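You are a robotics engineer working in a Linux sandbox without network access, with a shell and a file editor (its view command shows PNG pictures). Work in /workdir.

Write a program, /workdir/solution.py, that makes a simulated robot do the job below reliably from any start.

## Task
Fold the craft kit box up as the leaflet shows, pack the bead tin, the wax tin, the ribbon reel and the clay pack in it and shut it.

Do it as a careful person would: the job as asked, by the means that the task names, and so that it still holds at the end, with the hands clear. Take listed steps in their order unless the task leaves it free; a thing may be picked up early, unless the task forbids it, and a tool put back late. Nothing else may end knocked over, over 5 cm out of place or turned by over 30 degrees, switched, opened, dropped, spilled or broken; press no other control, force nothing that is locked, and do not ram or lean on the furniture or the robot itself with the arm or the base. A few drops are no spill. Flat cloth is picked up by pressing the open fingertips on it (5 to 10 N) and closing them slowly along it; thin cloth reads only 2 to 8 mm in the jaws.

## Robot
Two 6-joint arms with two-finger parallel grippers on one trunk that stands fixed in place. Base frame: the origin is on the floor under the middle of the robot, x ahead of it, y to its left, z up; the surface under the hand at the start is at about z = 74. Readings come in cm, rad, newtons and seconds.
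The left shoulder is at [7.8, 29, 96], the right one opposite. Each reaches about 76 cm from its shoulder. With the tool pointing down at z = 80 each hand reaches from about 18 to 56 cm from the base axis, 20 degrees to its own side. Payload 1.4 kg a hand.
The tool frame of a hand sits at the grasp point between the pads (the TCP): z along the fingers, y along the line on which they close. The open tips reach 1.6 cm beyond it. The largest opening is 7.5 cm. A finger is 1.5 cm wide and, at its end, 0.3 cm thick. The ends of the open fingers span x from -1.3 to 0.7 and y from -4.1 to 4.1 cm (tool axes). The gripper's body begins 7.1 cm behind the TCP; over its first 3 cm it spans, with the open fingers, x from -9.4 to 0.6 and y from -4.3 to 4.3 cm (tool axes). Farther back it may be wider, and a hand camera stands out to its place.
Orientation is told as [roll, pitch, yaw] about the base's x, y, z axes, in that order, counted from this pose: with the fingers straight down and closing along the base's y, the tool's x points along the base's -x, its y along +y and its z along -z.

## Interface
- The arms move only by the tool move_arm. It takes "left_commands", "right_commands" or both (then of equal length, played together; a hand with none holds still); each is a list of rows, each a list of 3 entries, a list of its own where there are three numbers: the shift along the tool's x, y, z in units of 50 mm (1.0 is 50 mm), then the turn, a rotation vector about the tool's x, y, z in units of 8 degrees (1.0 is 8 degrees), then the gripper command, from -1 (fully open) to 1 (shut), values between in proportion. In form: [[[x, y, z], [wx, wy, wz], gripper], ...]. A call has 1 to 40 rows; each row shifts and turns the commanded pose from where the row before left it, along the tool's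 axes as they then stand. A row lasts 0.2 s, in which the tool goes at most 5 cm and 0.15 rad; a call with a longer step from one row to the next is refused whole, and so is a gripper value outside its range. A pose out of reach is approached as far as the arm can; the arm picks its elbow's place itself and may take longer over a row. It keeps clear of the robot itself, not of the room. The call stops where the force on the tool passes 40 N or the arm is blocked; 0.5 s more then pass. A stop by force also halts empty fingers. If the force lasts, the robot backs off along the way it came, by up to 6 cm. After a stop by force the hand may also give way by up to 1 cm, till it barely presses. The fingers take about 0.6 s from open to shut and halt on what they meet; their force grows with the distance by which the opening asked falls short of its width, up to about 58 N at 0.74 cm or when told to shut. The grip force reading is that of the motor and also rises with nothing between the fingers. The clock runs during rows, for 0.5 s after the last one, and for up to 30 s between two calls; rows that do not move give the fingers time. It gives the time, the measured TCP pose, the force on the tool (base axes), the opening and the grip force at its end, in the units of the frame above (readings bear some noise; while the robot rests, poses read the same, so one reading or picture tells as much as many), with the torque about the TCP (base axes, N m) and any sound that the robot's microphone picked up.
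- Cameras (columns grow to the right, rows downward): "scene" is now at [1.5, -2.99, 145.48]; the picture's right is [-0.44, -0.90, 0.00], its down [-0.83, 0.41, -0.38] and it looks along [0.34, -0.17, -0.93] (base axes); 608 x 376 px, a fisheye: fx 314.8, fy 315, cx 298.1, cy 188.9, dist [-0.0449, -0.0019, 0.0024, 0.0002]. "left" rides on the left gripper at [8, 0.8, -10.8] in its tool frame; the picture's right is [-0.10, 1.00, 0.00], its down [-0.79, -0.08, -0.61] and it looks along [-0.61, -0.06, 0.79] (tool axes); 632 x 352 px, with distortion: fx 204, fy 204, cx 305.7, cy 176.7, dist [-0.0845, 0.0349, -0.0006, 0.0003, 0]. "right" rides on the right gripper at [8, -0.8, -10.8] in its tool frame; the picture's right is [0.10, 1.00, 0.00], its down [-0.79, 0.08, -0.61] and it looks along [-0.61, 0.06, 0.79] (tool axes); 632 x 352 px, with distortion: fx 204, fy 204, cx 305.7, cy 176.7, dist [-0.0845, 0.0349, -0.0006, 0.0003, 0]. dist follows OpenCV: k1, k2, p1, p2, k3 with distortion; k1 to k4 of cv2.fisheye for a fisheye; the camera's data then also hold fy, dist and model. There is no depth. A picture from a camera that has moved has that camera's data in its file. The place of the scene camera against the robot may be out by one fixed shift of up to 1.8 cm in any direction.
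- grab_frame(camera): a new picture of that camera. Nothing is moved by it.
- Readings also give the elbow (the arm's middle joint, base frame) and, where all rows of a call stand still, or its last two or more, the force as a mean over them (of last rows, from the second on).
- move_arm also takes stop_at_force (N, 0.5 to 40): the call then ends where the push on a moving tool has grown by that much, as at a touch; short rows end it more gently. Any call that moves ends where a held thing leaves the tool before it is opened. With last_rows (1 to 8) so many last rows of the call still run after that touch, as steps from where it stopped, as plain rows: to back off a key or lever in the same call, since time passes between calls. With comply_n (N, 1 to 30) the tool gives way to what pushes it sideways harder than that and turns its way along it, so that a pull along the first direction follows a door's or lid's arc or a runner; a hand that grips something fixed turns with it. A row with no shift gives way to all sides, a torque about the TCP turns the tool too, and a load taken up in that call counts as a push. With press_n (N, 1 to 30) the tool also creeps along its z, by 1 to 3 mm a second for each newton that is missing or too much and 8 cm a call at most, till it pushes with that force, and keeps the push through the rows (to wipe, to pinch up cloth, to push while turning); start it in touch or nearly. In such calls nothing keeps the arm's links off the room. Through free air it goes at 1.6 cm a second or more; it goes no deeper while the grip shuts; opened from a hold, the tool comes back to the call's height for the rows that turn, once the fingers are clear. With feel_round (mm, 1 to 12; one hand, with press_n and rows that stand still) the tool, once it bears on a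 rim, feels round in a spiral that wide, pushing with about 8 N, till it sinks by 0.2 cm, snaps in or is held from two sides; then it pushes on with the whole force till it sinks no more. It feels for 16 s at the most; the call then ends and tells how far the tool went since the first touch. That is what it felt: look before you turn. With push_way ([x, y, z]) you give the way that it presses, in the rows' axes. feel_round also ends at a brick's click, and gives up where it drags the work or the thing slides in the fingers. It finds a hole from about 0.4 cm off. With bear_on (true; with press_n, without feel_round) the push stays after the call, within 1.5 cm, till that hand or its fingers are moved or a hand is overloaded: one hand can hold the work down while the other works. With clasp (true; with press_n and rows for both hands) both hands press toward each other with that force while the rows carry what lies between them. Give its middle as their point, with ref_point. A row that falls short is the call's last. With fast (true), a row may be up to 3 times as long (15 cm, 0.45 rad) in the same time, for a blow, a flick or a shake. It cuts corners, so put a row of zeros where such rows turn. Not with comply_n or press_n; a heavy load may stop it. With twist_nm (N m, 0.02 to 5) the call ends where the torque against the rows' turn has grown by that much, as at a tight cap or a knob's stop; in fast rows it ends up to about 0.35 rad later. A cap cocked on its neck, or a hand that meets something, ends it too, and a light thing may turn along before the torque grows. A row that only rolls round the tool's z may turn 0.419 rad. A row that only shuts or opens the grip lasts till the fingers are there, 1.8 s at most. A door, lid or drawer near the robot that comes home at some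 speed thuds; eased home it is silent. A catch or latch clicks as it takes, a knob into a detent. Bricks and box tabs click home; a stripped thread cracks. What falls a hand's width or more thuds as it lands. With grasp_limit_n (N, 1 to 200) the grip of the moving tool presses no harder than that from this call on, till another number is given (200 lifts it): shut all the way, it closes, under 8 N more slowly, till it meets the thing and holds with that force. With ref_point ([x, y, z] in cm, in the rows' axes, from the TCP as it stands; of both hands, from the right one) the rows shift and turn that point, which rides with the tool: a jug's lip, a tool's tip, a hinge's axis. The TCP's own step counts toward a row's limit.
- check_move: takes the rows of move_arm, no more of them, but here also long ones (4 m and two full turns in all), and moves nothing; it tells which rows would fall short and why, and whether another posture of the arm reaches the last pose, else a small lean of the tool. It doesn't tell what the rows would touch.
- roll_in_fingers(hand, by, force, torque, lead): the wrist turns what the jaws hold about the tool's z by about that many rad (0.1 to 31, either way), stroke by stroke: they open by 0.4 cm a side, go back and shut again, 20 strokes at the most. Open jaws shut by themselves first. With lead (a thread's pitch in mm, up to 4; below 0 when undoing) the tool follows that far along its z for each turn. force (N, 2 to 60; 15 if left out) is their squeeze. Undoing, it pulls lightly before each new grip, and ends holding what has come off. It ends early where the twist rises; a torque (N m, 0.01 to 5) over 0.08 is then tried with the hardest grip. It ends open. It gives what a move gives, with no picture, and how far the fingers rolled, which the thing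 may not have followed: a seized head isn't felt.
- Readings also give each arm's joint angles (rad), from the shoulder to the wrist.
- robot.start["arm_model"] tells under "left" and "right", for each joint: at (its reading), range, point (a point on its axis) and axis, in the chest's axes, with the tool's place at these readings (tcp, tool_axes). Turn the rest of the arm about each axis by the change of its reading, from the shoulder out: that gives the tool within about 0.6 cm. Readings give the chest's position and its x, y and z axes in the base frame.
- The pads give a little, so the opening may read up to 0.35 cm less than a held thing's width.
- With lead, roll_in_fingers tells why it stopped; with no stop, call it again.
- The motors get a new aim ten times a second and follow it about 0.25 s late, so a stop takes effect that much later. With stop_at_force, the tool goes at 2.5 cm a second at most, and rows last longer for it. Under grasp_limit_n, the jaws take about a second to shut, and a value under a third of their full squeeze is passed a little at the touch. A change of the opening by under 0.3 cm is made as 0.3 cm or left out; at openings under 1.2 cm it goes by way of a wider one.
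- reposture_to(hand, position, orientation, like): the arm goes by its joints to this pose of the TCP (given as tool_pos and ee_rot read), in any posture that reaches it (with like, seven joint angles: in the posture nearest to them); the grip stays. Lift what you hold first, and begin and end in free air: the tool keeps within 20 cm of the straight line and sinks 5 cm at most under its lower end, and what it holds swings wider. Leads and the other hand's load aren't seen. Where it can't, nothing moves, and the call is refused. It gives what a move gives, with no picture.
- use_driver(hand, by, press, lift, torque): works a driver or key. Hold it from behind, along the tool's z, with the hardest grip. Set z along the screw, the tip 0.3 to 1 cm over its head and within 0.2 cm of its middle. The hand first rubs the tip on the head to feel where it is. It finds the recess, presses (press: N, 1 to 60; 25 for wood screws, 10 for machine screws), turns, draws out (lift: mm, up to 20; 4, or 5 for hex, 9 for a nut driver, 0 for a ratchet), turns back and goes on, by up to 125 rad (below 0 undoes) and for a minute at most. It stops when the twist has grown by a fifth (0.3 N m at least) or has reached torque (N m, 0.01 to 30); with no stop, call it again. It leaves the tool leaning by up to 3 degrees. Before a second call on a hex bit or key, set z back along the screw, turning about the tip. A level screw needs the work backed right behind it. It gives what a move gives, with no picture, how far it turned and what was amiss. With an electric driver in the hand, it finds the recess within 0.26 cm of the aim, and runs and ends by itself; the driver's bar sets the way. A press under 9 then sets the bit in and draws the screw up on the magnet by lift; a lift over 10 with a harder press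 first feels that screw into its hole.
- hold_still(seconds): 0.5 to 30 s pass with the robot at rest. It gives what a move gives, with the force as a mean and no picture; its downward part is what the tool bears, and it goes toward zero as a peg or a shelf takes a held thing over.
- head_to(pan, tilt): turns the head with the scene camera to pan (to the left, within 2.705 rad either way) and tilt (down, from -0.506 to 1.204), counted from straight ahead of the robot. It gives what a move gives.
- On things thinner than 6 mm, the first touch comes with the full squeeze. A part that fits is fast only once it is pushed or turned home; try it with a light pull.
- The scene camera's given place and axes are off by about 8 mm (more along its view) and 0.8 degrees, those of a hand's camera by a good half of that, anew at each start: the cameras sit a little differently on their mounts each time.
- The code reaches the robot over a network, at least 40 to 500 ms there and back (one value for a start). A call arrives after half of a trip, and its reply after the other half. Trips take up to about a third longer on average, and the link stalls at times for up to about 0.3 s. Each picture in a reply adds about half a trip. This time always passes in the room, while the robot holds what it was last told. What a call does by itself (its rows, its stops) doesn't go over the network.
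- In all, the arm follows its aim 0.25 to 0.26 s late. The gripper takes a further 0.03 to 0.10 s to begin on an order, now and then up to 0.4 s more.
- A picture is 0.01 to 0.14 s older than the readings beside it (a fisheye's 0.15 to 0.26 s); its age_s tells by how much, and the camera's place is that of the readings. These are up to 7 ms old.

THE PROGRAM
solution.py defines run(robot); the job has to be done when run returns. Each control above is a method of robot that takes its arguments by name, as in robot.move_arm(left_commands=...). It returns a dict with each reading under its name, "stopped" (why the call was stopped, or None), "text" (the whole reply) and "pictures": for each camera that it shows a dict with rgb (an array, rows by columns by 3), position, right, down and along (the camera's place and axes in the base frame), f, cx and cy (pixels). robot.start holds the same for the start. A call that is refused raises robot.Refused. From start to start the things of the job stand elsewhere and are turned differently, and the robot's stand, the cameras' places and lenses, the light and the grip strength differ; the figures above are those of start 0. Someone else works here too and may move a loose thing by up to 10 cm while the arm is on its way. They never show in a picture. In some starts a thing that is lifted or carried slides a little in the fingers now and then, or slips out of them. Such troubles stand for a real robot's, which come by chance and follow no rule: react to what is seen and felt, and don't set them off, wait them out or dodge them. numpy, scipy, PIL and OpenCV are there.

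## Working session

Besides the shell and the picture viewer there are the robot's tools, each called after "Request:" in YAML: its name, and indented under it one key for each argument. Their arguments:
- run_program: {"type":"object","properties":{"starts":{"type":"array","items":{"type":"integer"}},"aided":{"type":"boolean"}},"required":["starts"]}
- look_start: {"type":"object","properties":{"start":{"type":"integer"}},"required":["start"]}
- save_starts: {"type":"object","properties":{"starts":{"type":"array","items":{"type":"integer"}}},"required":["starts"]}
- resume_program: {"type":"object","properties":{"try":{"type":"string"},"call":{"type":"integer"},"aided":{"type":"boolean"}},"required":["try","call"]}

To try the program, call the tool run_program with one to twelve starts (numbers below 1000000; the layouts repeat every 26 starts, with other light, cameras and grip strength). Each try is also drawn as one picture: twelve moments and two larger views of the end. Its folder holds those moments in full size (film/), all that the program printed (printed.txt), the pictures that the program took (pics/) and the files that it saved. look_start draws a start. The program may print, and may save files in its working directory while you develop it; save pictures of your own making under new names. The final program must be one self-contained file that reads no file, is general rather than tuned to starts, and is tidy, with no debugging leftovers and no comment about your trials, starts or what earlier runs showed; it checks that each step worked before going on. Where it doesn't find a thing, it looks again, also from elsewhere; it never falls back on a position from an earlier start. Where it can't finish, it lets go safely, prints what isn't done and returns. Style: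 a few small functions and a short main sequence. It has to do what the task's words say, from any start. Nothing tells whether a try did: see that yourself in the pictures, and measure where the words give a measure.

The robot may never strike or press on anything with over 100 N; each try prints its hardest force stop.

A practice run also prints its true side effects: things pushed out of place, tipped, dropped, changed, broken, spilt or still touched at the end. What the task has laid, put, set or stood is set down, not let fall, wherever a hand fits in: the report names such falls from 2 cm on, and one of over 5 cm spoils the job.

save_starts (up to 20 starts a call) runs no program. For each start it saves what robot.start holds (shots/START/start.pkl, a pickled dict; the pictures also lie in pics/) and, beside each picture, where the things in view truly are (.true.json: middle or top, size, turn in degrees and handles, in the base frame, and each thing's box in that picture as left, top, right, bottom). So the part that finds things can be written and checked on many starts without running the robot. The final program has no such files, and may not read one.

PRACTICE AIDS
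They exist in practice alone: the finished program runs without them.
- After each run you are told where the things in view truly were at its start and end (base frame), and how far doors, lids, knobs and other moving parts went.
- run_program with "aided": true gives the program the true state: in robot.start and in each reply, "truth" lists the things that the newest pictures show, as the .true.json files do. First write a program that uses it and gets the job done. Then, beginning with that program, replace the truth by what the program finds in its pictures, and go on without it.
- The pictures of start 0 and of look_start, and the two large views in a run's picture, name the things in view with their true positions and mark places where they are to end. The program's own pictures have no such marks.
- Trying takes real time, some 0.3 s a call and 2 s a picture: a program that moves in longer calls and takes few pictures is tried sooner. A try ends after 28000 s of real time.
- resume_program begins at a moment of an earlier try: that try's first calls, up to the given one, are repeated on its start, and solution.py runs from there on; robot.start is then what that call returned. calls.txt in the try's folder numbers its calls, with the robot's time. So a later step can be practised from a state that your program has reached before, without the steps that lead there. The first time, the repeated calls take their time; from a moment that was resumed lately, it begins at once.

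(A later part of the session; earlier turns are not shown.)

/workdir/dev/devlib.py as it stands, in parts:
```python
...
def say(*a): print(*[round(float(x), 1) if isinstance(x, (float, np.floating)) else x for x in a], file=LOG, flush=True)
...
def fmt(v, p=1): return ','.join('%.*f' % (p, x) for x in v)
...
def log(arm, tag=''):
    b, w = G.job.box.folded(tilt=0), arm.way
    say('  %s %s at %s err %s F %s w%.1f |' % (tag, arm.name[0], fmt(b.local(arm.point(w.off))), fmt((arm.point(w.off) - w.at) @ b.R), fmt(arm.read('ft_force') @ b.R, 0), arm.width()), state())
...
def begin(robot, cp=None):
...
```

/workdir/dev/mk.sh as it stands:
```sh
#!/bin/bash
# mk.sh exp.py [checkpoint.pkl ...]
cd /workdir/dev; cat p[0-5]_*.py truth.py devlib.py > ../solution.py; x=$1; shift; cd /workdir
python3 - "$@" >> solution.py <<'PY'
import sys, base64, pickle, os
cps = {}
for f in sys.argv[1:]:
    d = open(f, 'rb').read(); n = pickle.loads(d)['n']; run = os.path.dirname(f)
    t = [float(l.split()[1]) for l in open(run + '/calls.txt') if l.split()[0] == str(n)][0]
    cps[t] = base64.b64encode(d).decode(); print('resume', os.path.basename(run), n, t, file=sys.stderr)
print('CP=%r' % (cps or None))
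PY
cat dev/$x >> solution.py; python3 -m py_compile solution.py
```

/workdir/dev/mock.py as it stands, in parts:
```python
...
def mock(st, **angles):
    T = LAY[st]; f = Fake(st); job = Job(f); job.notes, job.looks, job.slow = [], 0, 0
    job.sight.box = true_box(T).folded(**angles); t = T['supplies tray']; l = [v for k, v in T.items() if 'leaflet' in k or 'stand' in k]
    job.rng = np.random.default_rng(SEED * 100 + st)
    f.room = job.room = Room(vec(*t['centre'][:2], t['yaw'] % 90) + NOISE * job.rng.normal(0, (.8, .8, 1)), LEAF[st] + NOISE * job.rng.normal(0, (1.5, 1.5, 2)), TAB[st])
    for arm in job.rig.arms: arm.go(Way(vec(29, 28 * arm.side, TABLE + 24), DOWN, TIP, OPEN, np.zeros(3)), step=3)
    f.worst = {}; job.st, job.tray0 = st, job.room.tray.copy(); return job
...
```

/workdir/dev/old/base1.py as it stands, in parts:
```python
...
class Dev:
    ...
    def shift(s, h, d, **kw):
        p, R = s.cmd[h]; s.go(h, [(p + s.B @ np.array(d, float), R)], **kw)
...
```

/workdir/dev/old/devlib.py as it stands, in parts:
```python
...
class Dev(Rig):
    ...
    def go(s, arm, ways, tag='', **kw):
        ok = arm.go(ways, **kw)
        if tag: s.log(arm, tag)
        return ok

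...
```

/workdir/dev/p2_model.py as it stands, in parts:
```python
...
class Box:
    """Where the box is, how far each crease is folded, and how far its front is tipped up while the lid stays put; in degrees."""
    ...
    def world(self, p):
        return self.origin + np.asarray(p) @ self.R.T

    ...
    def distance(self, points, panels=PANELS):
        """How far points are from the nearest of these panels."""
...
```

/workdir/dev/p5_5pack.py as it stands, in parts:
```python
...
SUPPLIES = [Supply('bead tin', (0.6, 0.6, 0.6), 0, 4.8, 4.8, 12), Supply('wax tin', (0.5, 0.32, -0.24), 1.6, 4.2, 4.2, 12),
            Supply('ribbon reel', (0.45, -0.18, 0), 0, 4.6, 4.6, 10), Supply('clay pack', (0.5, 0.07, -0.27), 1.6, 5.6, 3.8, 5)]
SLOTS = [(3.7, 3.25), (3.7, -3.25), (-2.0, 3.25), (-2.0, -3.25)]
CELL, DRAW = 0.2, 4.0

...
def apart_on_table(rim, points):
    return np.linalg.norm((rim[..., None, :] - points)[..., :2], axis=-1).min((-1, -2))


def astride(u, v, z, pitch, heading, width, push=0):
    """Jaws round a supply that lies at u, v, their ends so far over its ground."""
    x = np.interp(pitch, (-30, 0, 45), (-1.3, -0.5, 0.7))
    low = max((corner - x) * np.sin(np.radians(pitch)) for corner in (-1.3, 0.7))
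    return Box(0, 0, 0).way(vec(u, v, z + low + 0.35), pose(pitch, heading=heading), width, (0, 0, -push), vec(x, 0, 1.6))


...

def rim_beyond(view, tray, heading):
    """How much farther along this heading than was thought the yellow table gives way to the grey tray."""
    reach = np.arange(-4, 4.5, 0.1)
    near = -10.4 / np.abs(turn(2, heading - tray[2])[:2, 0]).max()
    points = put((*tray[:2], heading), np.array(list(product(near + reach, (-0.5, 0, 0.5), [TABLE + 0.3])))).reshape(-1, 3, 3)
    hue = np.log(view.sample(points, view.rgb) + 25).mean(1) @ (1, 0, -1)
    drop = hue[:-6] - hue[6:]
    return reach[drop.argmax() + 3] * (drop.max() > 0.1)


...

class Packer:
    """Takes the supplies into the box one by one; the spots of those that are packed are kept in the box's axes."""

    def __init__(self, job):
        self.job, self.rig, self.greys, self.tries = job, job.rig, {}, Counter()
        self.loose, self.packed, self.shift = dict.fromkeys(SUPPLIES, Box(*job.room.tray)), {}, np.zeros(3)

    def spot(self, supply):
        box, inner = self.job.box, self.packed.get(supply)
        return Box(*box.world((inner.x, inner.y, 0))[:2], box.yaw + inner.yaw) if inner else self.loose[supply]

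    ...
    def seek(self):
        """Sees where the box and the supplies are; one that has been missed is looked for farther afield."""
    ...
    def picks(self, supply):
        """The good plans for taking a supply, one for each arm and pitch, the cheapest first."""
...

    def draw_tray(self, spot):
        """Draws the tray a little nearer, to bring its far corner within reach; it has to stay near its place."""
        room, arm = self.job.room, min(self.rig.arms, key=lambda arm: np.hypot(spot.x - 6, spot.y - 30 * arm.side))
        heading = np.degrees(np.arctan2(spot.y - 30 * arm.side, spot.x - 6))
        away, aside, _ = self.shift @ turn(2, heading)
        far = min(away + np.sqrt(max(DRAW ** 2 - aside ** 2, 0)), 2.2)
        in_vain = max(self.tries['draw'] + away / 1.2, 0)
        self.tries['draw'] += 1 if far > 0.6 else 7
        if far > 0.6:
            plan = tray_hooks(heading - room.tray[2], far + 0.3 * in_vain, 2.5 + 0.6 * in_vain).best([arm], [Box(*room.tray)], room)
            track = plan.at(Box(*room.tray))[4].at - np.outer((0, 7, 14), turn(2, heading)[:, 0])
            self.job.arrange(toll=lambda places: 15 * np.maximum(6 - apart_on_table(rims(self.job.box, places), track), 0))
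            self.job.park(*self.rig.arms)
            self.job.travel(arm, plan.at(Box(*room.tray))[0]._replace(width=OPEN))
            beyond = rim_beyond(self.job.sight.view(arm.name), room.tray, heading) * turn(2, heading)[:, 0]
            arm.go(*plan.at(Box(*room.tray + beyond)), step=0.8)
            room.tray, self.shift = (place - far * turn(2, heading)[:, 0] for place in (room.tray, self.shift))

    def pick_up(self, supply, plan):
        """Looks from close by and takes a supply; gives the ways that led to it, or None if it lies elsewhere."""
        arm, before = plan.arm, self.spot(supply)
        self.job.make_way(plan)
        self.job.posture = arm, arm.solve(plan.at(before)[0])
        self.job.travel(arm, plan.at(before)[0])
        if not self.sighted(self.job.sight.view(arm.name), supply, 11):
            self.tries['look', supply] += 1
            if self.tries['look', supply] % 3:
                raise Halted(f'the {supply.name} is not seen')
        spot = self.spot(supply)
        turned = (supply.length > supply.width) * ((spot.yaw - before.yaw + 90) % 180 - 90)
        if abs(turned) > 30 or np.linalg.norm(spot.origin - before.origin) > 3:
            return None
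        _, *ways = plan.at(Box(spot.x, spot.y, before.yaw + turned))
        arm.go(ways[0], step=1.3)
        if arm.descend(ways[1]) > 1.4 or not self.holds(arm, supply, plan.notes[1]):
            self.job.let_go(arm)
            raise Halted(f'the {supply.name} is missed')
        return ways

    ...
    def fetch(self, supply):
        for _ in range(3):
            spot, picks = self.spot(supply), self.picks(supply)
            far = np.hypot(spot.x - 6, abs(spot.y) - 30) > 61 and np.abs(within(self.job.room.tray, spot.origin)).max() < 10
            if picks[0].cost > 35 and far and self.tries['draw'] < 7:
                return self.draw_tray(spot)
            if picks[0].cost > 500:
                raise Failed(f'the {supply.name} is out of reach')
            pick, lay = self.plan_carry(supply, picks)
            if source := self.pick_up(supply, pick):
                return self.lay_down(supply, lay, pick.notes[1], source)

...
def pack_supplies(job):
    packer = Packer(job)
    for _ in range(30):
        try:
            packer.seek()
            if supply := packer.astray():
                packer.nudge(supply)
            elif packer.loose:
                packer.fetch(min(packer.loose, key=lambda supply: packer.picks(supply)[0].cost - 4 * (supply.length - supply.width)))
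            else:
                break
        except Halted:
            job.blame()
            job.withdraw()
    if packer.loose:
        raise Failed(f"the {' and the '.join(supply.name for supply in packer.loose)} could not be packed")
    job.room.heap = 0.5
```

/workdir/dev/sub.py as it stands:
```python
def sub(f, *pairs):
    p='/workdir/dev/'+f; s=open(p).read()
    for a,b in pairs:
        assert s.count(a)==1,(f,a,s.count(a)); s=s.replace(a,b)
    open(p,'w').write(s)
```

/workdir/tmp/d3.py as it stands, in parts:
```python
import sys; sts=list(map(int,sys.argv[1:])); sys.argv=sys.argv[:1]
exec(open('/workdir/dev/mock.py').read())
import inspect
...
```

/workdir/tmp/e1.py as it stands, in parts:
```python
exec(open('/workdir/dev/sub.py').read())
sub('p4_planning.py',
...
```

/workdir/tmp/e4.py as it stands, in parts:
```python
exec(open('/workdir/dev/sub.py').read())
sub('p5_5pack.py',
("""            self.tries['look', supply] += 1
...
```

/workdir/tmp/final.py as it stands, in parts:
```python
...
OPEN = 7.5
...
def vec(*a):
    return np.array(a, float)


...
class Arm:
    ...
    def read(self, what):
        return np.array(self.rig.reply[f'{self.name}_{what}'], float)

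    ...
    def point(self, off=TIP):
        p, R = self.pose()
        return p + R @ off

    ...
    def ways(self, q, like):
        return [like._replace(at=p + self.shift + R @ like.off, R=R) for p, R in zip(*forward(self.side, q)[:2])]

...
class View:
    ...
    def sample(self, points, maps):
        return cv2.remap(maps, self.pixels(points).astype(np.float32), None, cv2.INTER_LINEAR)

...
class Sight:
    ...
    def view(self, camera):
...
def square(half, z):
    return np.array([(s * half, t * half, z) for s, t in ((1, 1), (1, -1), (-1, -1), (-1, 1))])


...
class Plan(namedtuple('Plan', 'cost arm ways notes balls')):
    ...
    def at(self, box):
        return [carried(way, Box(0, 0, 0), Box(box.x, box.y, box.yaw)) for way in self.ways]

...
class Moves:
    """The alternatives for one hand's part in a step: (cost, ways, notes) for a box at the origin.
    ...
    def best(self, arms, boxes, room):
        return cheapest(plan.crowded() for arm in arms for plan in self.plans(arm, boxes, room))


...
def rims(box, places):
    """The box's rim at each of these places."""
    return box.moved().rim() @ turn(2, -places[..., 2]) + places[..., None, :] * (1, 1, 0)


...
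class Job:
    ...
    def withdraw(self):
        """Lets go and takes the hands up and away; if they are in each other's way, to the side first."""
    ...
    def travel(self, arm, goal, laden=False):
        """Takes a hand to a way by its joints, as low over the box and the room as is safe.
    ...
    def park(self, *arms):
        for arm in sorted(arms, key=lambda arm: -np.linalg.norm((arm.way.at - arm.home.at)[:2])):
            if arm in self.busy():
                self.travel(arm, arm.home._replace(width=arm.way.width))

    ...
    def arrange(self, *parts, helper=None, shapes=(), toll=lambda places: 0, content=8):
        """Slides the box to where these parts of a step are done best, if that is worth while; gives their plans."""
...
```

View /workdir/tmp/m.png

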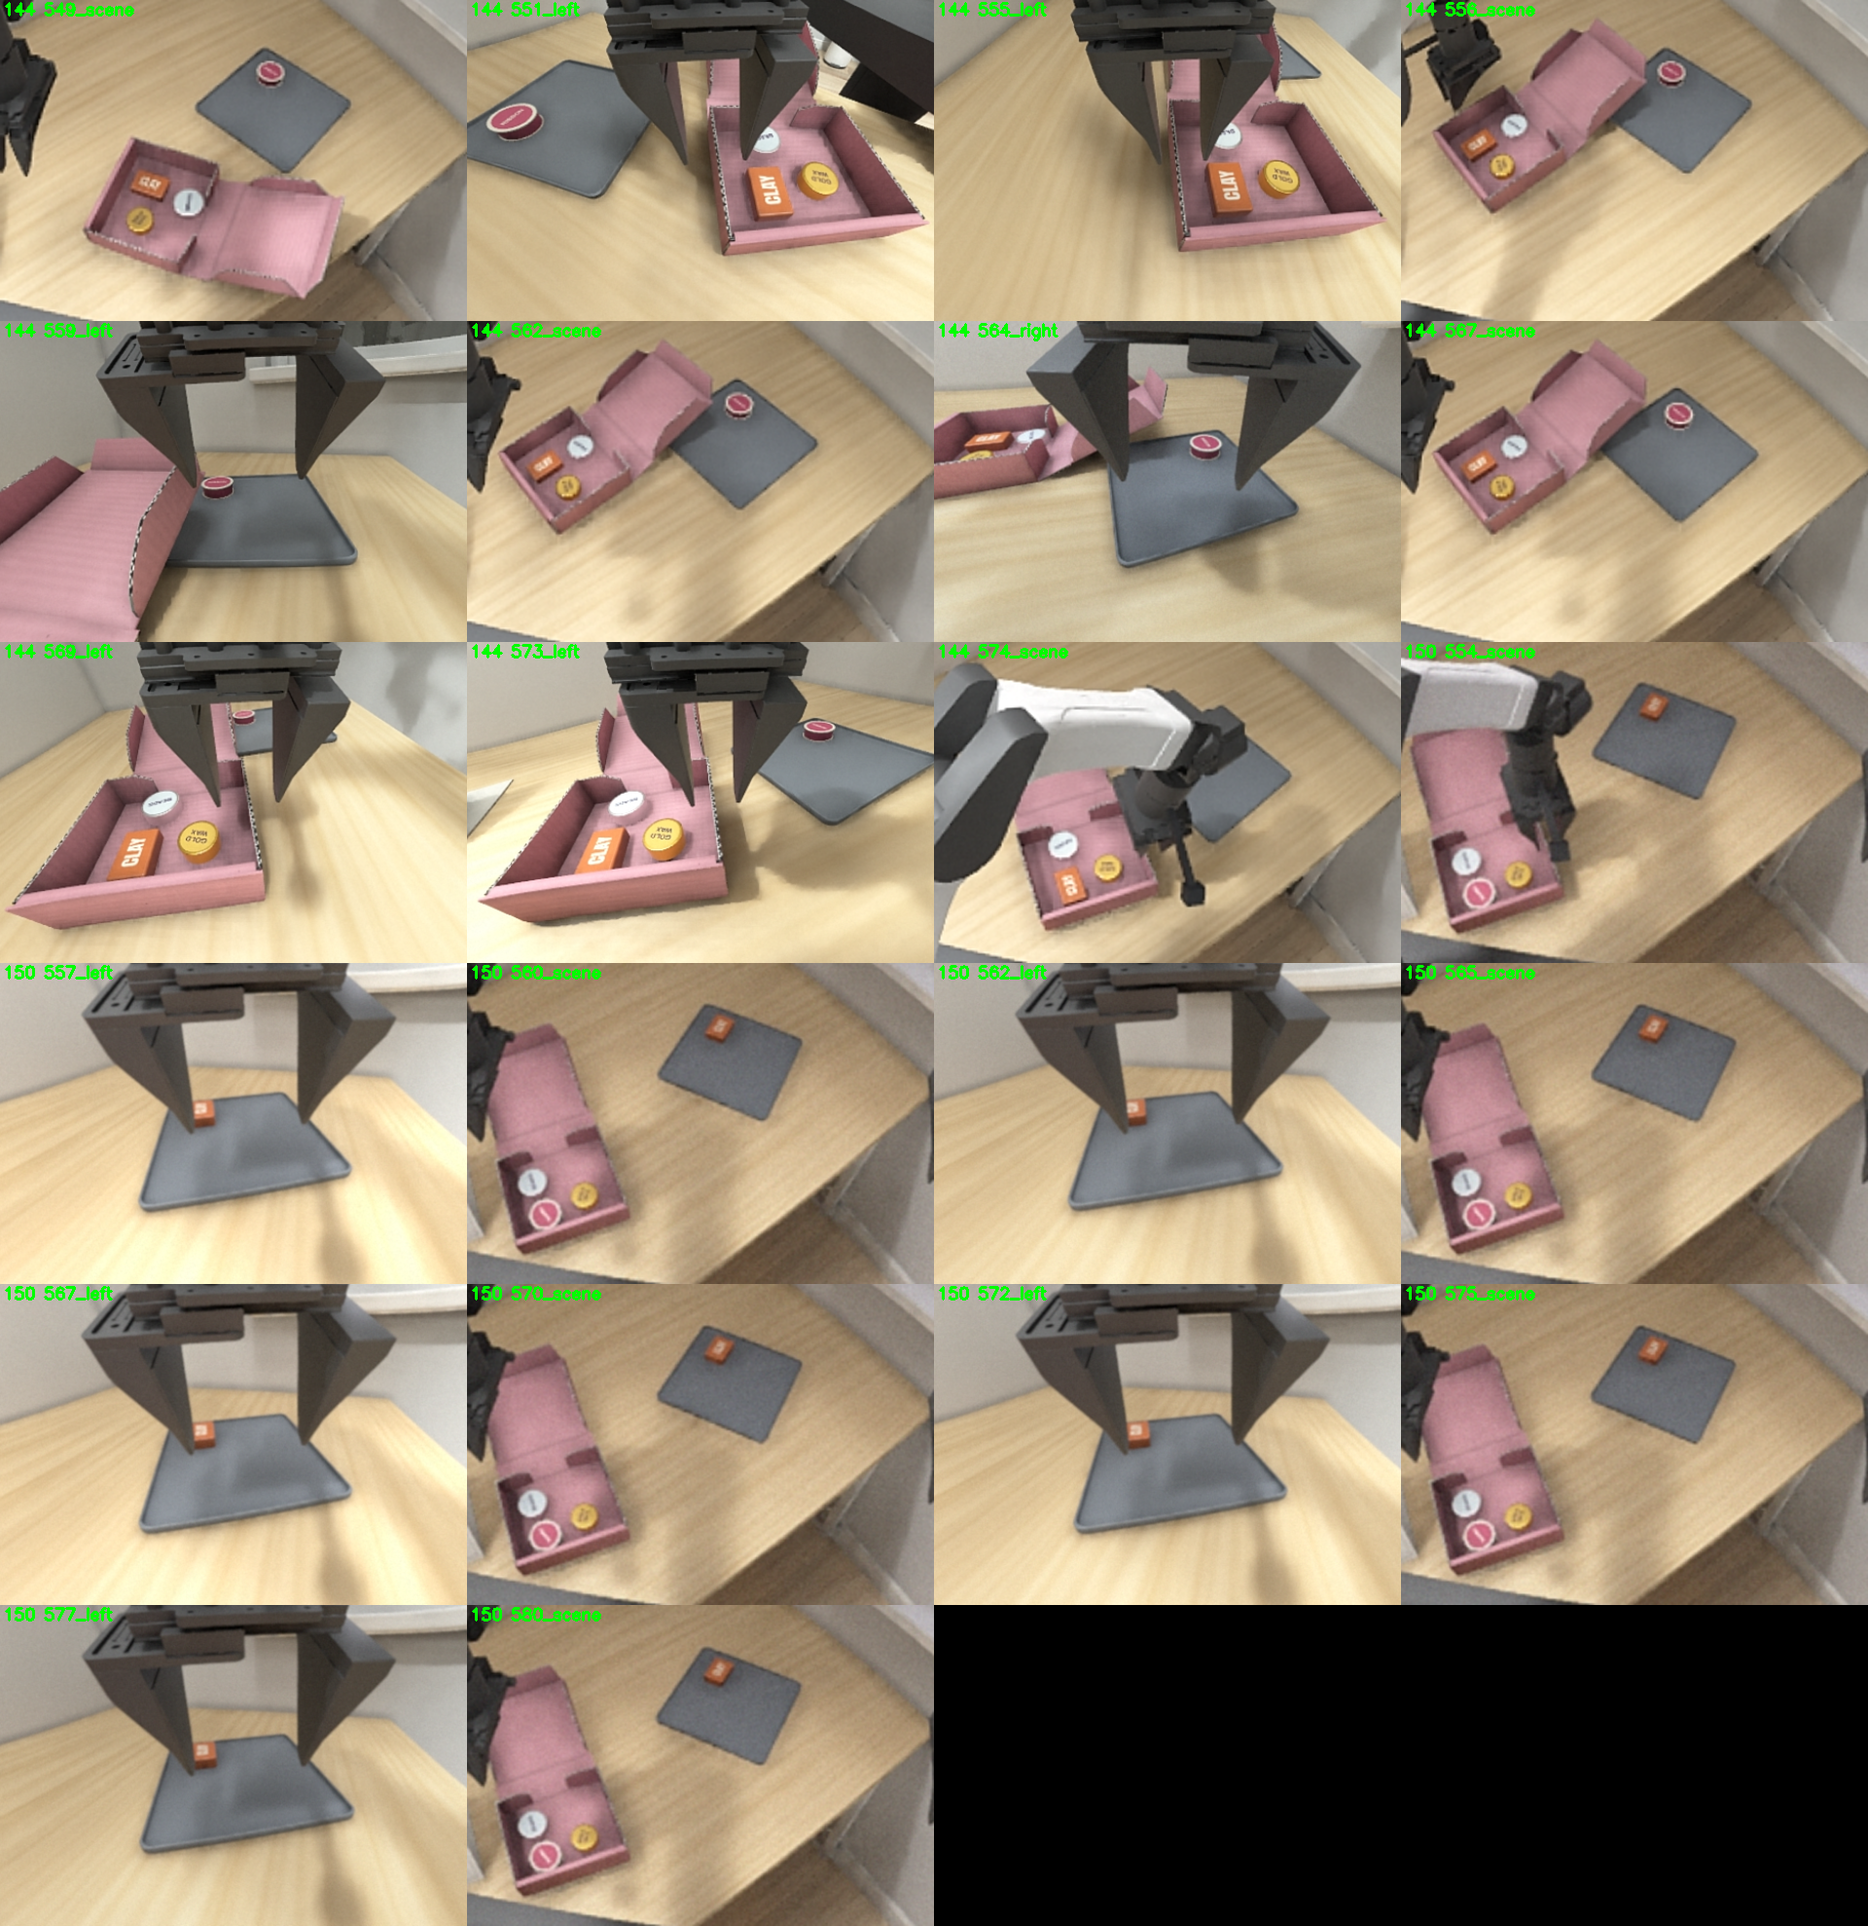

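```bash
cd /workdir; python3 - <<'EOF'
import re
f='/workdir/dev/p5_5pack.py'; s=open(f).read()
a=s.index('def rim_beyond'); b=s.index('class Packer')
s=s[:a]+'''def from_shoulder(point):
    return np.hypot(point[0] - 6, abs(point[1]) - 30)


def rim_beyond(view, face):
    """How much farther than was thought the yellow table gives way to the tray's near rim; the tray lies as this frame does."""
    reach = np.arange(-4, 4.5, 0.1)
    points = face.world(np.array(list(product(reach - 10.4, (-0.5, 0, 0.5), [0.3])))).reshape(-1, 3, 3)
    hue = np.log(view.sample(points, view.rgb) + 25).mean(1) @ (1, 0, -1)
    drop = hue[:-6] - hue[6:]
    return reach[drop.argmax() + 3] * (drop.max() > 0.1)


def tray_strokes(far):
    """Fingers at the middle of the tray's near rim move it by this much: shut ones draw it from inside, open ones push it from outside."""
    sense = np.sign(far)
    rim, width, poses = (-11.4, 5, product((4, 12, 20), [0])) if far > 0 else (-9.8, 0, product((15, 25, 35), (-20, 0, 20)))
    steps = [(-1, 9, 0, 0), (-2 * sense, 3, 0, 0), (-2 * sense, 0, 0, 2.5), (0, 0, 1.5, 2), (far, 0, 3, 2), (far - sense, 1, 0, 0), (far - sense, 6, 0, 0)]
    return Moves([(pitch / 4 + abs(heading) / 10, [astride(rim + u, 0, z, pitch, heading, width)._replace(force=vec(sense * drive, 0, -weight))
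                                                   for u, z, drive, weight in steps], None) for pitch, heading in poses], tray=False)


'''+s[b:]
a=s.index('    def draw_tray'); b=s.index('    def pick_up')
s=s[:a]+'''    def move_tray(self, distance, far):
        """Moves the tray by so much along the one of its axes that has the least distance, once the box is out of the way."""
        job = self.job
        face = min((Box(*job.room.tray + angle * Z) for angle in range(0, 360, 90)), key=lambda face: distance(face.R[:, 0]))
        way, zone = face.R[:, 0], face.world(np.vstack([square(7, 0), np.outer((-12, -19, -26), (1, 0, 0))]))
        plan = tray_strokes(far(way)).best(self.rig.arms, [face], job.room)
        if plan.cost < 150:
            job.arrange(toll=lambda places: 15 * np.maximum(6 - apart_on_table(rims(job.box, places), zone), 0))
            job.park(*self.rig.arms)
            job.travel(plan.arm, plan.at(face)[0]._replace(width=OPEN))
            x, y, _ = face.origin + rim_beyond(job.sight.view(plan.arm.name), face) * way
            plan.arm.go(*plan.at(Box(x, y, face.yaw)), step=0.8)
            job.room.tray, self.shift = job.room.tray + far(way) * way, self.shift + far(way) * way

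    def draw_tray(self, spot):
        """Draws the tray a little nearer, to bring this spot within reach."""
        self.tries['draw'] += 1
        self.move_tray(lambda way: from_shoulder(spot.origin - 5 * way), lambda way: -2.2 - 0.2 * self.tries['draw'])

    def return_tray(self):
        self.tries['return'] += 1
        self.move_tray(lambda way: self.shift @ way, lambda way: -self.shift @ way - 1)

'''+s[b:]
open(f,'w').write(s)
exec(open('/workdir/dev/sub.py').read())
sub('p5_5pack.py',
("CELL, DRAW = 0.2, 4.0","CELL = 0.2"),
("far = np.hypot(spot.x - 6, abs(spot.y) - 30) > 61 and","far = from_shoulder(spot.origin) > 61 and"),
("far and self.tries['draw'] < 7:","far and self.tries['draw'] < 7 and np.linalg.norm(self.shift) < 7:"),
("""            else:
                break
        except Halted:""","""            elif np.linalg.norm(packer.shift) > 3.3 and packer.tries['return'] < 5:
                packer.return_tray()
            else:
                break
        except Halted:"""),
("for _ in range(30):\n        try:\n            packer.seek()","for _ in range(36):\n        try:\n            packer.seek()"),
("    job.room.heap = 0.5","    if np.linalg.norm(packer.shift) > 5:\n        print('The tray could not be put back in its place.')\n    job.room.heap = 0.5"))
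EOF
sed -n 40,125p dev/p2_model.py; cat dev/devlib.py | cut -c1-260; sed -n 55,80p dev/mock.py | cut -c1-260
```

```text
    rows = np.array(rows)
    return rows[:, :3], rows[:, 3:6], rows[:, 6].astype(int)


def lineage(panel):
    return [panel] + lineage(PANELS[panel][0]) if panel else []


SIDES = {1: 'left side', -1: 'right side'}
WALLS = [panel for panel in PANELS if panel != 'base']
EDGES, SPARSE = edge_points(), 7
MIDDLES = np.array([[*np.mean(outline, 0), 0] for _, _, _, outline in PANELS.values()])
HINGES = np.array([[(*(point or (0, 0)), 0), (*(axis or (0, 0)), 0)] for _, point, axis, _ in PANELS.values()])
MOVED_BY = np.array([[hinge in lineage(panel) for hinge in PANELS] for panel in PANELS])


class Box:
    """Where the box is, how far each crease is folded, and how far its front is tipped up while the lid stays put; in degrees."""

    def __init__(self, x, y, yaw, angles=(), tilt=0.0):
        self.x, self.y, self.yaw, self.tilt = x, y, yaw, tilt
        self.R = turn(2, yaw) @ turn(1, tilt)
        self.origin = vec(x, y, TABLE) + (turn(2, yaw) - self.R) @ vec(7.65, 0, 0)
        self.angles = {**dict.fromkeys(PANELS, 0.0), **dict(angles)}

    def folded(self, tilt=None, **angles):
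        return Box(self.x, self.y, self.yaw, {**self.angles, **angles}, self.tilt if tilt is None else tilt)

    def moved(self, x=0.0, y=0.0, yaw=0.0):
        return Box(x, y, yaw, self.angles, self.tilt)

    def changed(self, by):
        return Box(*(getattr(self, k) + by.get(k, 0) for k in ('x', 'y', 'yaw')),
                   {k: a + by.get(k, 0) for k, a in self.angles.items()}, self.tilt + by.get('tilt', 0))

    def rests(self):
        """Once its back is creased, the box rests either on its base or on its lid."""
        slope = self.tilt + self.angles['back']
        return [dict(tilt=0, back=slope), dict(tilt=slope, back=0)] if 15 < slope < 45 else [{}]

    def frame(self, panel):
        """Turn and shift that take a panel from the flat blank to its place, in the box's axes."""
        parent, point, axis, _ = PANELS[panel]
        if parent is None:
            return np.eye(3), vec(0, 0, CARD / 2)
        R, t = self.frame(parent)
        fold, point = turn(int(axis[0] == 0), sum(axis) * (self.angles[panel] + self.tilt * (panel == 'back'))), vec(*point, 0)
        return R @ fold, t + R @ (point - fold @ point)

    def on(self, panel, u, v, w=0.0):
        R, t = self.frame(panel)
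        return R @ vec(u, v, w) + t

    def world(self, p):
        return self.origin + np.asarray(p) @ self.R.T

    def local(self, p):
        return (p - self.origin) @ self.R

    def frames(self):
        """The turns and shifts of all panels in the base frame."""
        R, t = zip(*map(self.frame, PANELS))
        return self.R @ np.array(R), self.world(t)

    def rim(self):
        """Points along the edges of all panels, in the base frame."""
        R, t = self.frames()
        points, _, panel = (part[::SPARSE] for part in EDGES)
        return apply(R[panel], points) + t[panel]

    def distance(self, points, panels=PANELS):
        """How far points are from the nearest of these panels."""
        points, least = self.local(points), np.inf
        for panel in panels:
            R, t = self.frame(panel)
            outline = np.pad(PANELS[panel][3], ((0, 0), (0, 1)))
            p = (points - t) @ R
            least = np.minimum(least, np.linalg.norm(p - np.clip(p, outline.min(0), outline.max(0)), axis=-1))
        return least - CARD / 2

    def way(self, at, R, width=None, force=(0, 0, 0), off=TIP):
        """A way given in the box's axes."""
        return Way(self.world(at), self.R @ R @ DOWN, off, width, self.R @ vec(*force))


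def finger(width, side):


import pickle, time, functools
LOG = open('log.txt', 'w'); CALLS = open('moves.txt', 'w'); T = {}; SHOTS = []; G = type('G', (), dict(n=0, moved=0, job=None, old={}, old2={}, pics=[], t0=time.time()))
def say(*a): print(*[round(float(x), 1) if isinstance(x, (float, np.floating)) else x for x in a], file=LOG, flush=True)
def note_truth(r):
    for t in r.get('truth', []): T[t['name']] = dict(t, when=G.n)
_call = Rig.call
def dev_call(s, control, **a):
    r = _call(s, control, **a); note_truth(r); G.n += 1; G.moved = G.n
    for arm in getattr(s, 'arms', ()):
        if arm.name + '_commands' in a:
            (p, R), (p0, R0) = arm.reading(), arm.aim
            print(G.n, arm.name[0], 'rows', len(a[arm.name + '_commands']), 't%.1f' % r['time_s'], 'at', fmt(arm.point(arm.way.off)), 'miss', fmt(arm.point(arm.way.off) - arm.way.at), 'lead', fmt(p0 - p), '%.0f deg' % np.degrees(Rotation.from_matrix(R.T @ R0).
                  'want', fmt(arm.way.force, 0), 'F', fmt(arm.read('ft_force'), 0), 'w%.1f/%.1f' % (arm.width(), arm.way.width), 'g%.0f' % arm.read('grip_force'), state(G.old2), file=CALLS, flush=True)
    if hasattr(s, 'arms') and G.job and G.job.room and control == 'move_arm':
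        d = apart(*[x.balls()[0] for x in s.arms])
        if d < 0.5: say('   APART', G.n, d)
    if r['stopped']: say('   STOP', G.n, r['stopped'][:120])
    for l in r['text'].lower().split('\n'):
        if any(x in l for x in ('sound', 'heard', 'click', 'thud', 'micro', 'short', 'reach', 'body')) and l[:40] != (r['stopped'] or '').lower()[:40]: say('   TEXT', G.n, l[:170])
    return r
Rig.call = dev_call
def dev_picture(s, camera):
    x = s.robot.grab_frame(camera=camera); note_truth(x); G.n = getattr(G, 'n', 0) + 1; return x['pictures'][camera]
Rig.picture = dev_picture
def fmt(v, p=1): return ','.join('%.*f' % (p, x) for x in v)
def state(old=G.old):
    if 'craft kit box' not in T: return ''
    b = true_box(T); new = {k: round(v) for k, v in b.angles.items() if abs(v - old.get(k, 0)) >= 1.5}; old.update(new)
    return '[%.1f %.1f y%d%s] ' % (b.x, b.y, b.yaw, ' t%d' % b.tilt if b.tilt else '') + ' '.join('%s%d' % (SHORT[k], v) for k, v in new.items())
def log(arm, tag=''):
    b, w = G.job.box.folded(tilt=0), arm.way
    say('  %s %s at %s err %s F %s w%.1f |' % (tag, arm.name[0], fmt(b.local(arm.point(w.off))), fmt((arm.point(w.off) - w.at) @ b.R), fmt(arm.read('ft_force') @ b.R, 0), arm.width()), state())
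def raw(b): return (b.x, b.y, b.yaw, b.angles, b.tilt)
_update = Sight.update
def dev_update(s, views):
    pre = (raw(s.box), s.errors.copy(), s.doubt.copy()); guesses = s.guesses; ok = _update(s, views); n = len(SHOTS)
    SHOTS.append(dict(views=[(v.camera, v.picture, v.pivots, v.turns, v.balls) for v in views], pre=pre, guesses=guesses, T=dict(T), ok=ok, box=raw(s.box), errors=s.errors, cp=snapshot(G.job)))
    for v in views: cv2.imwrite('look%03d%s.jpg' % (n, v.camera[0]), draw(s.box, v, 1))
    if 'craft kit box' in T:
        b = true_box(T); bad = {SHORT[k]: '%d/%d' % (s.box.angles[k], v) for k, v in b.angles.items() if abs(s.box.angles[k] - v) > (6 if 'ear' not in k or v > 0 else 15) and any(NAMES.get(m[14:], m[14:]) == k and t['when'] >= G.moved for m, t in T.items())}
        off = vec(s.box.x - b.x, s.box.y - b.y, (s.box.yaw - b.yaw + 180) % 360 - 180, s.box.tilt - b.tilt)
        if not ok or bad or abs(off[2:]).max() > 4 or abs(off[:2]).max() > 2.2: say('   look', n, ''.join(v.camera[0] for v in views), ok, fmt(off), bad)
    elif not ok: say('   look', n, ''.join(v.camera[0] for v in views), ok)
    return ok
Sight.update = dev_update
_arrange = Job.arrange
def dev_arrange(s, *a, **k):
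    t = time.time(); plans = _arrange(s, *a, **k); t = time.time() - t
    if max([p.cost for p in plans], default=0) > 15 or len(plans) > 1: say('   plans', *['%s%.0f:%s' % (p.arm.name[0], p.cost, str(p.notes).replace(' ', '')[:34]) for p in plans])
    return plans
Job.arrange = dev_arrange
_slide = Job.slide
def dev_slide(s, plan, goal):
    b = s.box; _slide(s, plan, goal); say('   slide %s%.0f' % (plan.arm.name[0], plan.cost), *[fmt((x.x, x.y, x.yaw), 0) for x in (b, goal, s.box)])
Job.slide = dev_slide
_look = Job.look
def dev_look(s, *a, **k):
    _look(s, *a, **k)
    if getattr(G, 'tag', None): say(G.tag, 'c%d t%d' % (G.n, s.rig.reply['time_s']), '#%d' % (len(SHOTS) - 1), state() or ' '.join('%s%d' % (SHORT[n], x) for n, x in s.box.angles.items() if abs(x) > 2)); G.tag = None
Job.look = dev_look
def traced(name):
    f = globals()[name]
    def g(*a, **k):
        r = f(*a, **k); G.tag = (getattr(G, 'tag', None) or '') + ' ' + name; return r
    globals()[name] = g
_withdraw = Job.withdraw
def dev_withdraw(s):
    import sys; say('   HALTED c%d' % G.n, str(sys.exc_info()[1])[:20]); _withdraw(s)
Job.withdraw = dev_withdraw
_blame = Job.blame
def dev_blame(s):
    if s.posture: say('   blame', s.posture[0].name[0], fmt(s.posture[1]))
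    _blame(s)
Job.blame = dev_blame
def dump(): pickle.dump(SHOTS, open('shots.pkl', 'wb'))
def snapshot(job):
    s = job.sight
    return dict(n=G.n, box=raw(job.box), errors=s.errors, doubt=s.doubt, fingers={k: list(v) for k, v in s.fingers.items()}, room=job.room and job.room.__dict__, T=dict(T))
def first_view(job): v = job.first_view; return (v.camera, v.picture, v.pivots, v.turns, v.balls)
def checkpoint(job, name):
    pickle.dump(dict(snapshot(job), stage=name, first=first_view(job)), open('cp_%s.pkl' % name, 'wb'))
    say('== %s c%d t%d real %d' % (name, G.n, job.rig.reply['time_s'], time.time() - G.t0))
def begin(robot, cp=None):
    job = G.job = Job(robot); note_truth(robot.start)
    if cp is None:
        job.survey(); say('room', job.room.tray, job.room.leaflet, state())
    else:
        import base64; c = pickle.loads(base64.b64decode(cp[min(cp, key=lambda t: abs(t - robot.start['time_s']))])); s = job.sight; s.box, s.errors, s.doubt, s.fingers = Box(*c['box']), c['errors'], c['doubt'], c['fingers']
        job.room = Room.__new__(Room); job.room.__dict__ = c['room']; T.update({k: v for k, v in c['T'].items() if k not in T}); G.n = c['n']; G.stage = c.get('stage'); job.first_view = c.get('first') and View(*c['first'])
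        for arm in job.rig.arms:
            e = s.errors[CAMERAS[arm.name]]; arm.offsets, arm.shift = np.radians(e[:6]), e[6:]; arm.anchor()
    return job
def guarded(f):
    def run(robot):
        try: f(robot)
        except (Failed, Halted) as e: say('FAILED', e)
        finally:
            if G.job and getattr(G, 'quiet', True): G.job.rig.picture('scene'); say('last', state())
            dump(); say('end real %d' % (time.time() - G.t0))
    return run
_nu = Packer.nudge
def nu(s, x): s.job.notes.append('NUDGE'); _nu(s, x); s.rig.robot.thick = .3
Packer.nudge = nu
find_tray = lambda *a: None
rim_beyond = lambda *a: 0.5
Packer.track_tray = lambda s, scene: None
_pu, _ld = Packer.pick_up, Packer.lay_down
def pu(s, supply, plan): s.rig.robot.thick = plan.notes[1]; s.rig.robot.tag = 'pick'; s.job.notes.append('%s:%s%.0f/%d' % (supply.name[0], plan.arm.name[0], plan.cost, plan.notes[0])); return _pu(s, supply, plan)
def ld(s, *a): s.rig.robot.tag = 'lay'; s.rig.robot.zs = []; r = _ld(s, *a); z = np.array(s.rig.robot.zs); s.job.notes.append('hi%d/%d^%.0f' % ((z > 79.5).sum(), len(z), z.max() - 74)); s.rig.robot.thick = .3; return r
Packer.pick_up, Packer.lay_down = pu, ld
_dt = Packer.draw_tray
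def dt(s, spot): s.job.notes.append('DRAW'); s.rig.robot.tag = 'draw'; _dt(s, spot)
Packer.draw_tray = dt
DONE = dict(front=90, top=80, inner=100, **{k: 88 for k in [*EARS, *SIDES.values()]})
OPENBOX = {**DONE, 'back': 32, 'left wing': 92, 'right wing': 92, 'tuck': 48}
_st = seat_tabs
def seat_tabs(job): _st(job); job.rig.clicks = 2
def mock(st, **angles):
    T = LAY[st]; f = Fake(st); job = Job(f); job.notes, job.looks, job.slow = [], 0, 0
    job.sight.box = true_box(T).folded(**angles); t = T['supplies tray']; l = [v for k, v in T.items() if 'leaflet' in k or 'stand' in k]
    job.rng = np.random.default_rng(SEED * 100 + st)
    f.room = job.room = Room(vec(*t['centre'][:2], t['yaw'] % 90) + NOISE * job.rng.normal(0, (.8, .8, 1)), LEAF[st] + NOISE * job.rng.normal(0, (1.5, 1.5, 2)), TAB[st])
    for arm in job.rig.arms: arm.go(Way(vec(29, 28 * arm.side, TABLE + 24), DOWN, TIP, OPEN, np.zeros(3)), step=3)
    f.worst = {}; job.st, job.tray0 = st, job.room.tray.copy(); return job
TAB = pickle.load(open('/workdir/tmp/tab.pkl', 'rb'))
LEAF = pickle.load(open('/workdir/tmp/leaf.pkl', 'rb'))
```

```bash
cd /workdir; python3 - <<'EOF'
f='/workdir/dev/p5_5pack.py'; s=open(f).read()
a=s.index('    def move_tray'); b=s.index('    def pick_up')
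s=s[:a]+'''    def tray_face(self, cost):
        """The tray's frame, turned by quarters so that its first axis points the way that costs least."""
        return min((Box(*self.job.room.tray + angle * Z) for angle in range(0, 360, 90)), key=lambda face: cost(face.R[:, 0]))

    def move_tray(self, face, far):
        """Moves the tray by so much along this frame's first axis, once the box is out of the way."""
        job, way = self.job, face.R[:, 0]
        plan = tray_strokes(far).best(self.rig.arms, [face], job.room)
        if plan.cost < 150:
            zone = face.world(np.vstack([square(7, 0), np.outer((-12, -19, -26), (1, 0, 0))]))
            job.arrange(toll=lambda places: 15 * np.maximum(6 - apart_on_table(rims(job.box, places), zone), 0))
            job.park(*self.rig.arms)
            job.travel(plan.arm, plan.at(face)[0]._replace(width=OPEN))
            x, y, _ = face.origin + rim_beyond(job.sight.view(plan.arm.name), face) * way
            plan.arm.go(*plan.at(Box(x, y, face.yaw)), step=0.8)
            job.room.tray, self.shift = job.room.tray + far * way, self.shift + far * way

    def draw_tray(self, spot):
        """Draws the tray a little nearer, to bring this spot within reach."""
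        self.tries['draw'] += 1
        self.move_tray(self.tray_face(lambda way: from_shoulder(spot.origin - 5 * way)), -2.2 - 0.2 * self.tries['draw'])

    def return_tray(self):
        self.tries['return'] += 1
        face = self.tray_face(lambda way: self.shift @ way)
        self.move_tray(face, -self.shift @ face.R[:, 0] - 1)

'''+s[b:]
open(f,'w').write(s)
EOF
cat >> dev/mock.py <<'EOF'
EOF
python3 - <<'EOF'
f='/workdir/dev/mock.py'; s=open(f).read()
s=s.replace("Packer.draw_tray = dt\n","""Packer.draw_tray = dt
_mt = Packer.move_tray
def mt(s, face, far):
    p = tray_strokes(far).best(s.rig.arms, [face], s.job.room); s.rig.robot.tag = 'draw'; R = p.ways[3].R
    s.job.notes.append('TRAY%+.1f h%.0f %s%.0f p%.0f' % (far, face.yaw, p.arm.name[0], p.cost, np.degrees(np.arccos(-R[2, 2])))); _mt(s, face, far)
Packer.move_tray = mt
""")
open(f,'w').write(s)
EOF
cat > dev/x4.py <<'EOF'
def item(name):
    t = T.get(name)
    return '' if not t else 'true %s y%d age%d' % (fmt(t['centre'][:2]), t.get('yaw', 0) % 90, G.n - t['when'])
_rb = rim_beyond
def rim_beyond(view, face):
    r = _rb(view, face); say('    beyond', r); return r
_mt = Packer.move_tray
def mt(s, face, far):
    p = tray_strokes(far).best(s.rig.arms, [face], s.job.room); R = p.ways[3].R
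    say('  TRAY c%d %+.1f h%.0f %s%.0f p%.0f' % (G.n, far, face.yaw, p.arm.name[0], p.cost, np.degrees(np.arccos(-R[2, 2])))); _mt(s, face, far)
Packer.move_tray = mt
@guarded
def run(robot):
    job = begin(robot, None); p = Packer(job)
    def seek(): p.seek(); say('   tray', fmt(job.room.tray), 'shift', fmt(p.shift[:2]), item('supplies tray'))
    for i in range(12):
        try:
            seek()
            supply = max(SUPPLIES, key=lambda x: from_shoulder(p.spot(x).origin))
            if not p.tries['return'] and p.tries['draw'] < 5 and np.linalg.norm(p.shift) < 5.8:
                say('   cost', supply.name, p.picks(supply)[0].cost); p.draw_tray(p.spot(supply))
            elif np.linalg.norm(p.shift) > 3.3 and p.tries['return'] < 4:
                say('   cost', supply.name, p.picks(supply)[0].cost); p.return_tray()
            else: break
        except Halted: job.withdraw()
EOF
for l in 14 20; do (for seed in 1 2; do SEED=$seed python3 dev/mock.py "job.sight.box=job.box.folded(**OPENBOX); pack_supplies(job)" $l $((l==14?15:6)) $((l==14?1:3)) 2>&1 | tail -6 | cut -c1-420; done) & done; wait; bash dev/mk.sh x4.py
```

```text
20 (39,16,59) r0 b:r7/38 hi8/27^9 l0 r:l14/30 hi9/39^9 r2 w:r33/45 hi5/26^9 DRAW TRAY-2.4 h343 l9 p35 >l0(40,24,59)  DRAW TRAY-2.6 h343 l6 p25  l35 c:l18/45 hi30/48^9 TRAY+4.0 h343 l5 p20  | c68 t185 p7 cpu8/0
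6 (33,18,53) l0 b:l5/30 hi10/41^9 r5 w:r5/30 hi4/26^9 l7 r:l7/38 hi10/43^9 DRAW TRAY-2.4 h27 r6 p25  r20 c:r28/45 hi5/25^9 | c61 t152 p4 cpu6/0 slack(0.0, 'lay')
3 (29,14,48) >l0(34,12,48) r1 r:r2/20 hi6/31^9 r5 b:r7/38 hi10/32^9 r2 c:r21/30 hi6/31^9 r9 w:r11/45 hi5/26^9 | c61 t147 p7 cpu7/1 slack(0.0, 'lay')
14 (34,7,69) r0 w:r5/30 hi5/25^9 l0 b:l6/30 hi15/53^9 r9 c:r17/45 hi15/29^9 DRAW TRAY-2.4 h327 l6 p25 >l0(43,27,69)  DRAW TRAY-2.6 h327 l6 p15  l16 r:l10/45 hi6/44^9 NUDGE r:l10/10 TRAY+4.0 h327 l3 p12  | c78 t210 p7 cpu9/0
15 (39,17,29) l0 b:l7/38 hi9/46^9 r5 w:r5/30 hi7/27^9 l5 r:l7/38 hi9/39^9 DRAW TRAY-2.4 h45 r6 p25  DRAW TRAY-2.6 h45 r4 p15  r32 c:r26/45 hi16/31^9 TRAY+4.0 h45 r3 p12  | c67 t178 p4 cpu8/0 slack(0.0, 'lay')
1 (33,11,43) r0 b:r5/30 hi6/30^9 l3 r:l5/30 hi8/42^9 r6 c:r13/45 hi15/43^9 r14 w:r29/45 hi13/31^9 | c54 t129 p4 cpu6/0
20 (39,16,59) r0 b:r7/38 hi8/27^9 l1 r:l14/30 hi9/39^9 NUDGE r:l0/10 r2 w:r33/45 hi5/26^9 DRAW TRAY-2.4 h343 l9 p35 >l0(43,21,69)  DRAW TRAY-2.6 h343 l6 p25  >l0(40,21,57) l18 c:l18/45 hi11/32^9 NUDGE c:l17/10 TRAY+4.0 h343 l5 p20 >l0(40,24,59)  | c97 t252 p13 cpu9/0
6 (33,18,53) l0 b:l5/30 hi10/41^9 r5 w:r5/30 hi4/26^9 l9 r:l7/38 hi8/33^9 DRAW TRAY-2.4 h28 r6 p25  r51 c:r28/45 hi14/28^9 | c61 t149 p4 cpu6/0 slack(0.0, 'lay')
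3 (29,14,48) >l0(34,12,48) r0 r:r2/20 hi6/28^9 r5 b:r7/38 hi10/32^9 r8 c:r17/30 hi5/31^9 r9 w:r11/45 hi4/25^9 | c61 t147 p7 cpu7/1 slack(0.0, 'lay')
14 (34,7,69) r0 w:r5/30 hi5/25^9 l0 b:l6/30 hi15/53^9 r11 c:r17/45 hi15/29^9 DRAW TRAY-2.4 h329 l7 p25 >l0(43,27,69)  DRAW TRAY-2.6 h329 l6 p25  >l0(43,24,58) l7 r:l10/45 hi6/44^9 TRAY+4.0 h329 l5 p20 >l0(46,27,59)  | c77 t218 p13 cpu9/0
15 (39,17,29) l0 b:l7/38 hi9/46^9 r5 w:r5/30 hi7/27^9 l10 r:l7/38 hi6/30^9 DRAW TRAY-2.4 h46 r6 p25  DRAW TRAY-2.6 h46 r4 p15  r45 c:r26/45 hi17/31^9 TRAY+4.0 h46 r3 p12  | c67 t176 p4 cpu7/0 slack(0.0, 'lay')
1 (33,11,43) r0 b:r5/30 hi6/30^9 l0 r:l5/30 hi8/42^9 r14 c:r13/45 hi25/45^9 r2 w:r29/45 hi15/32^9 | c54 t132 p4 cpu6/0
```

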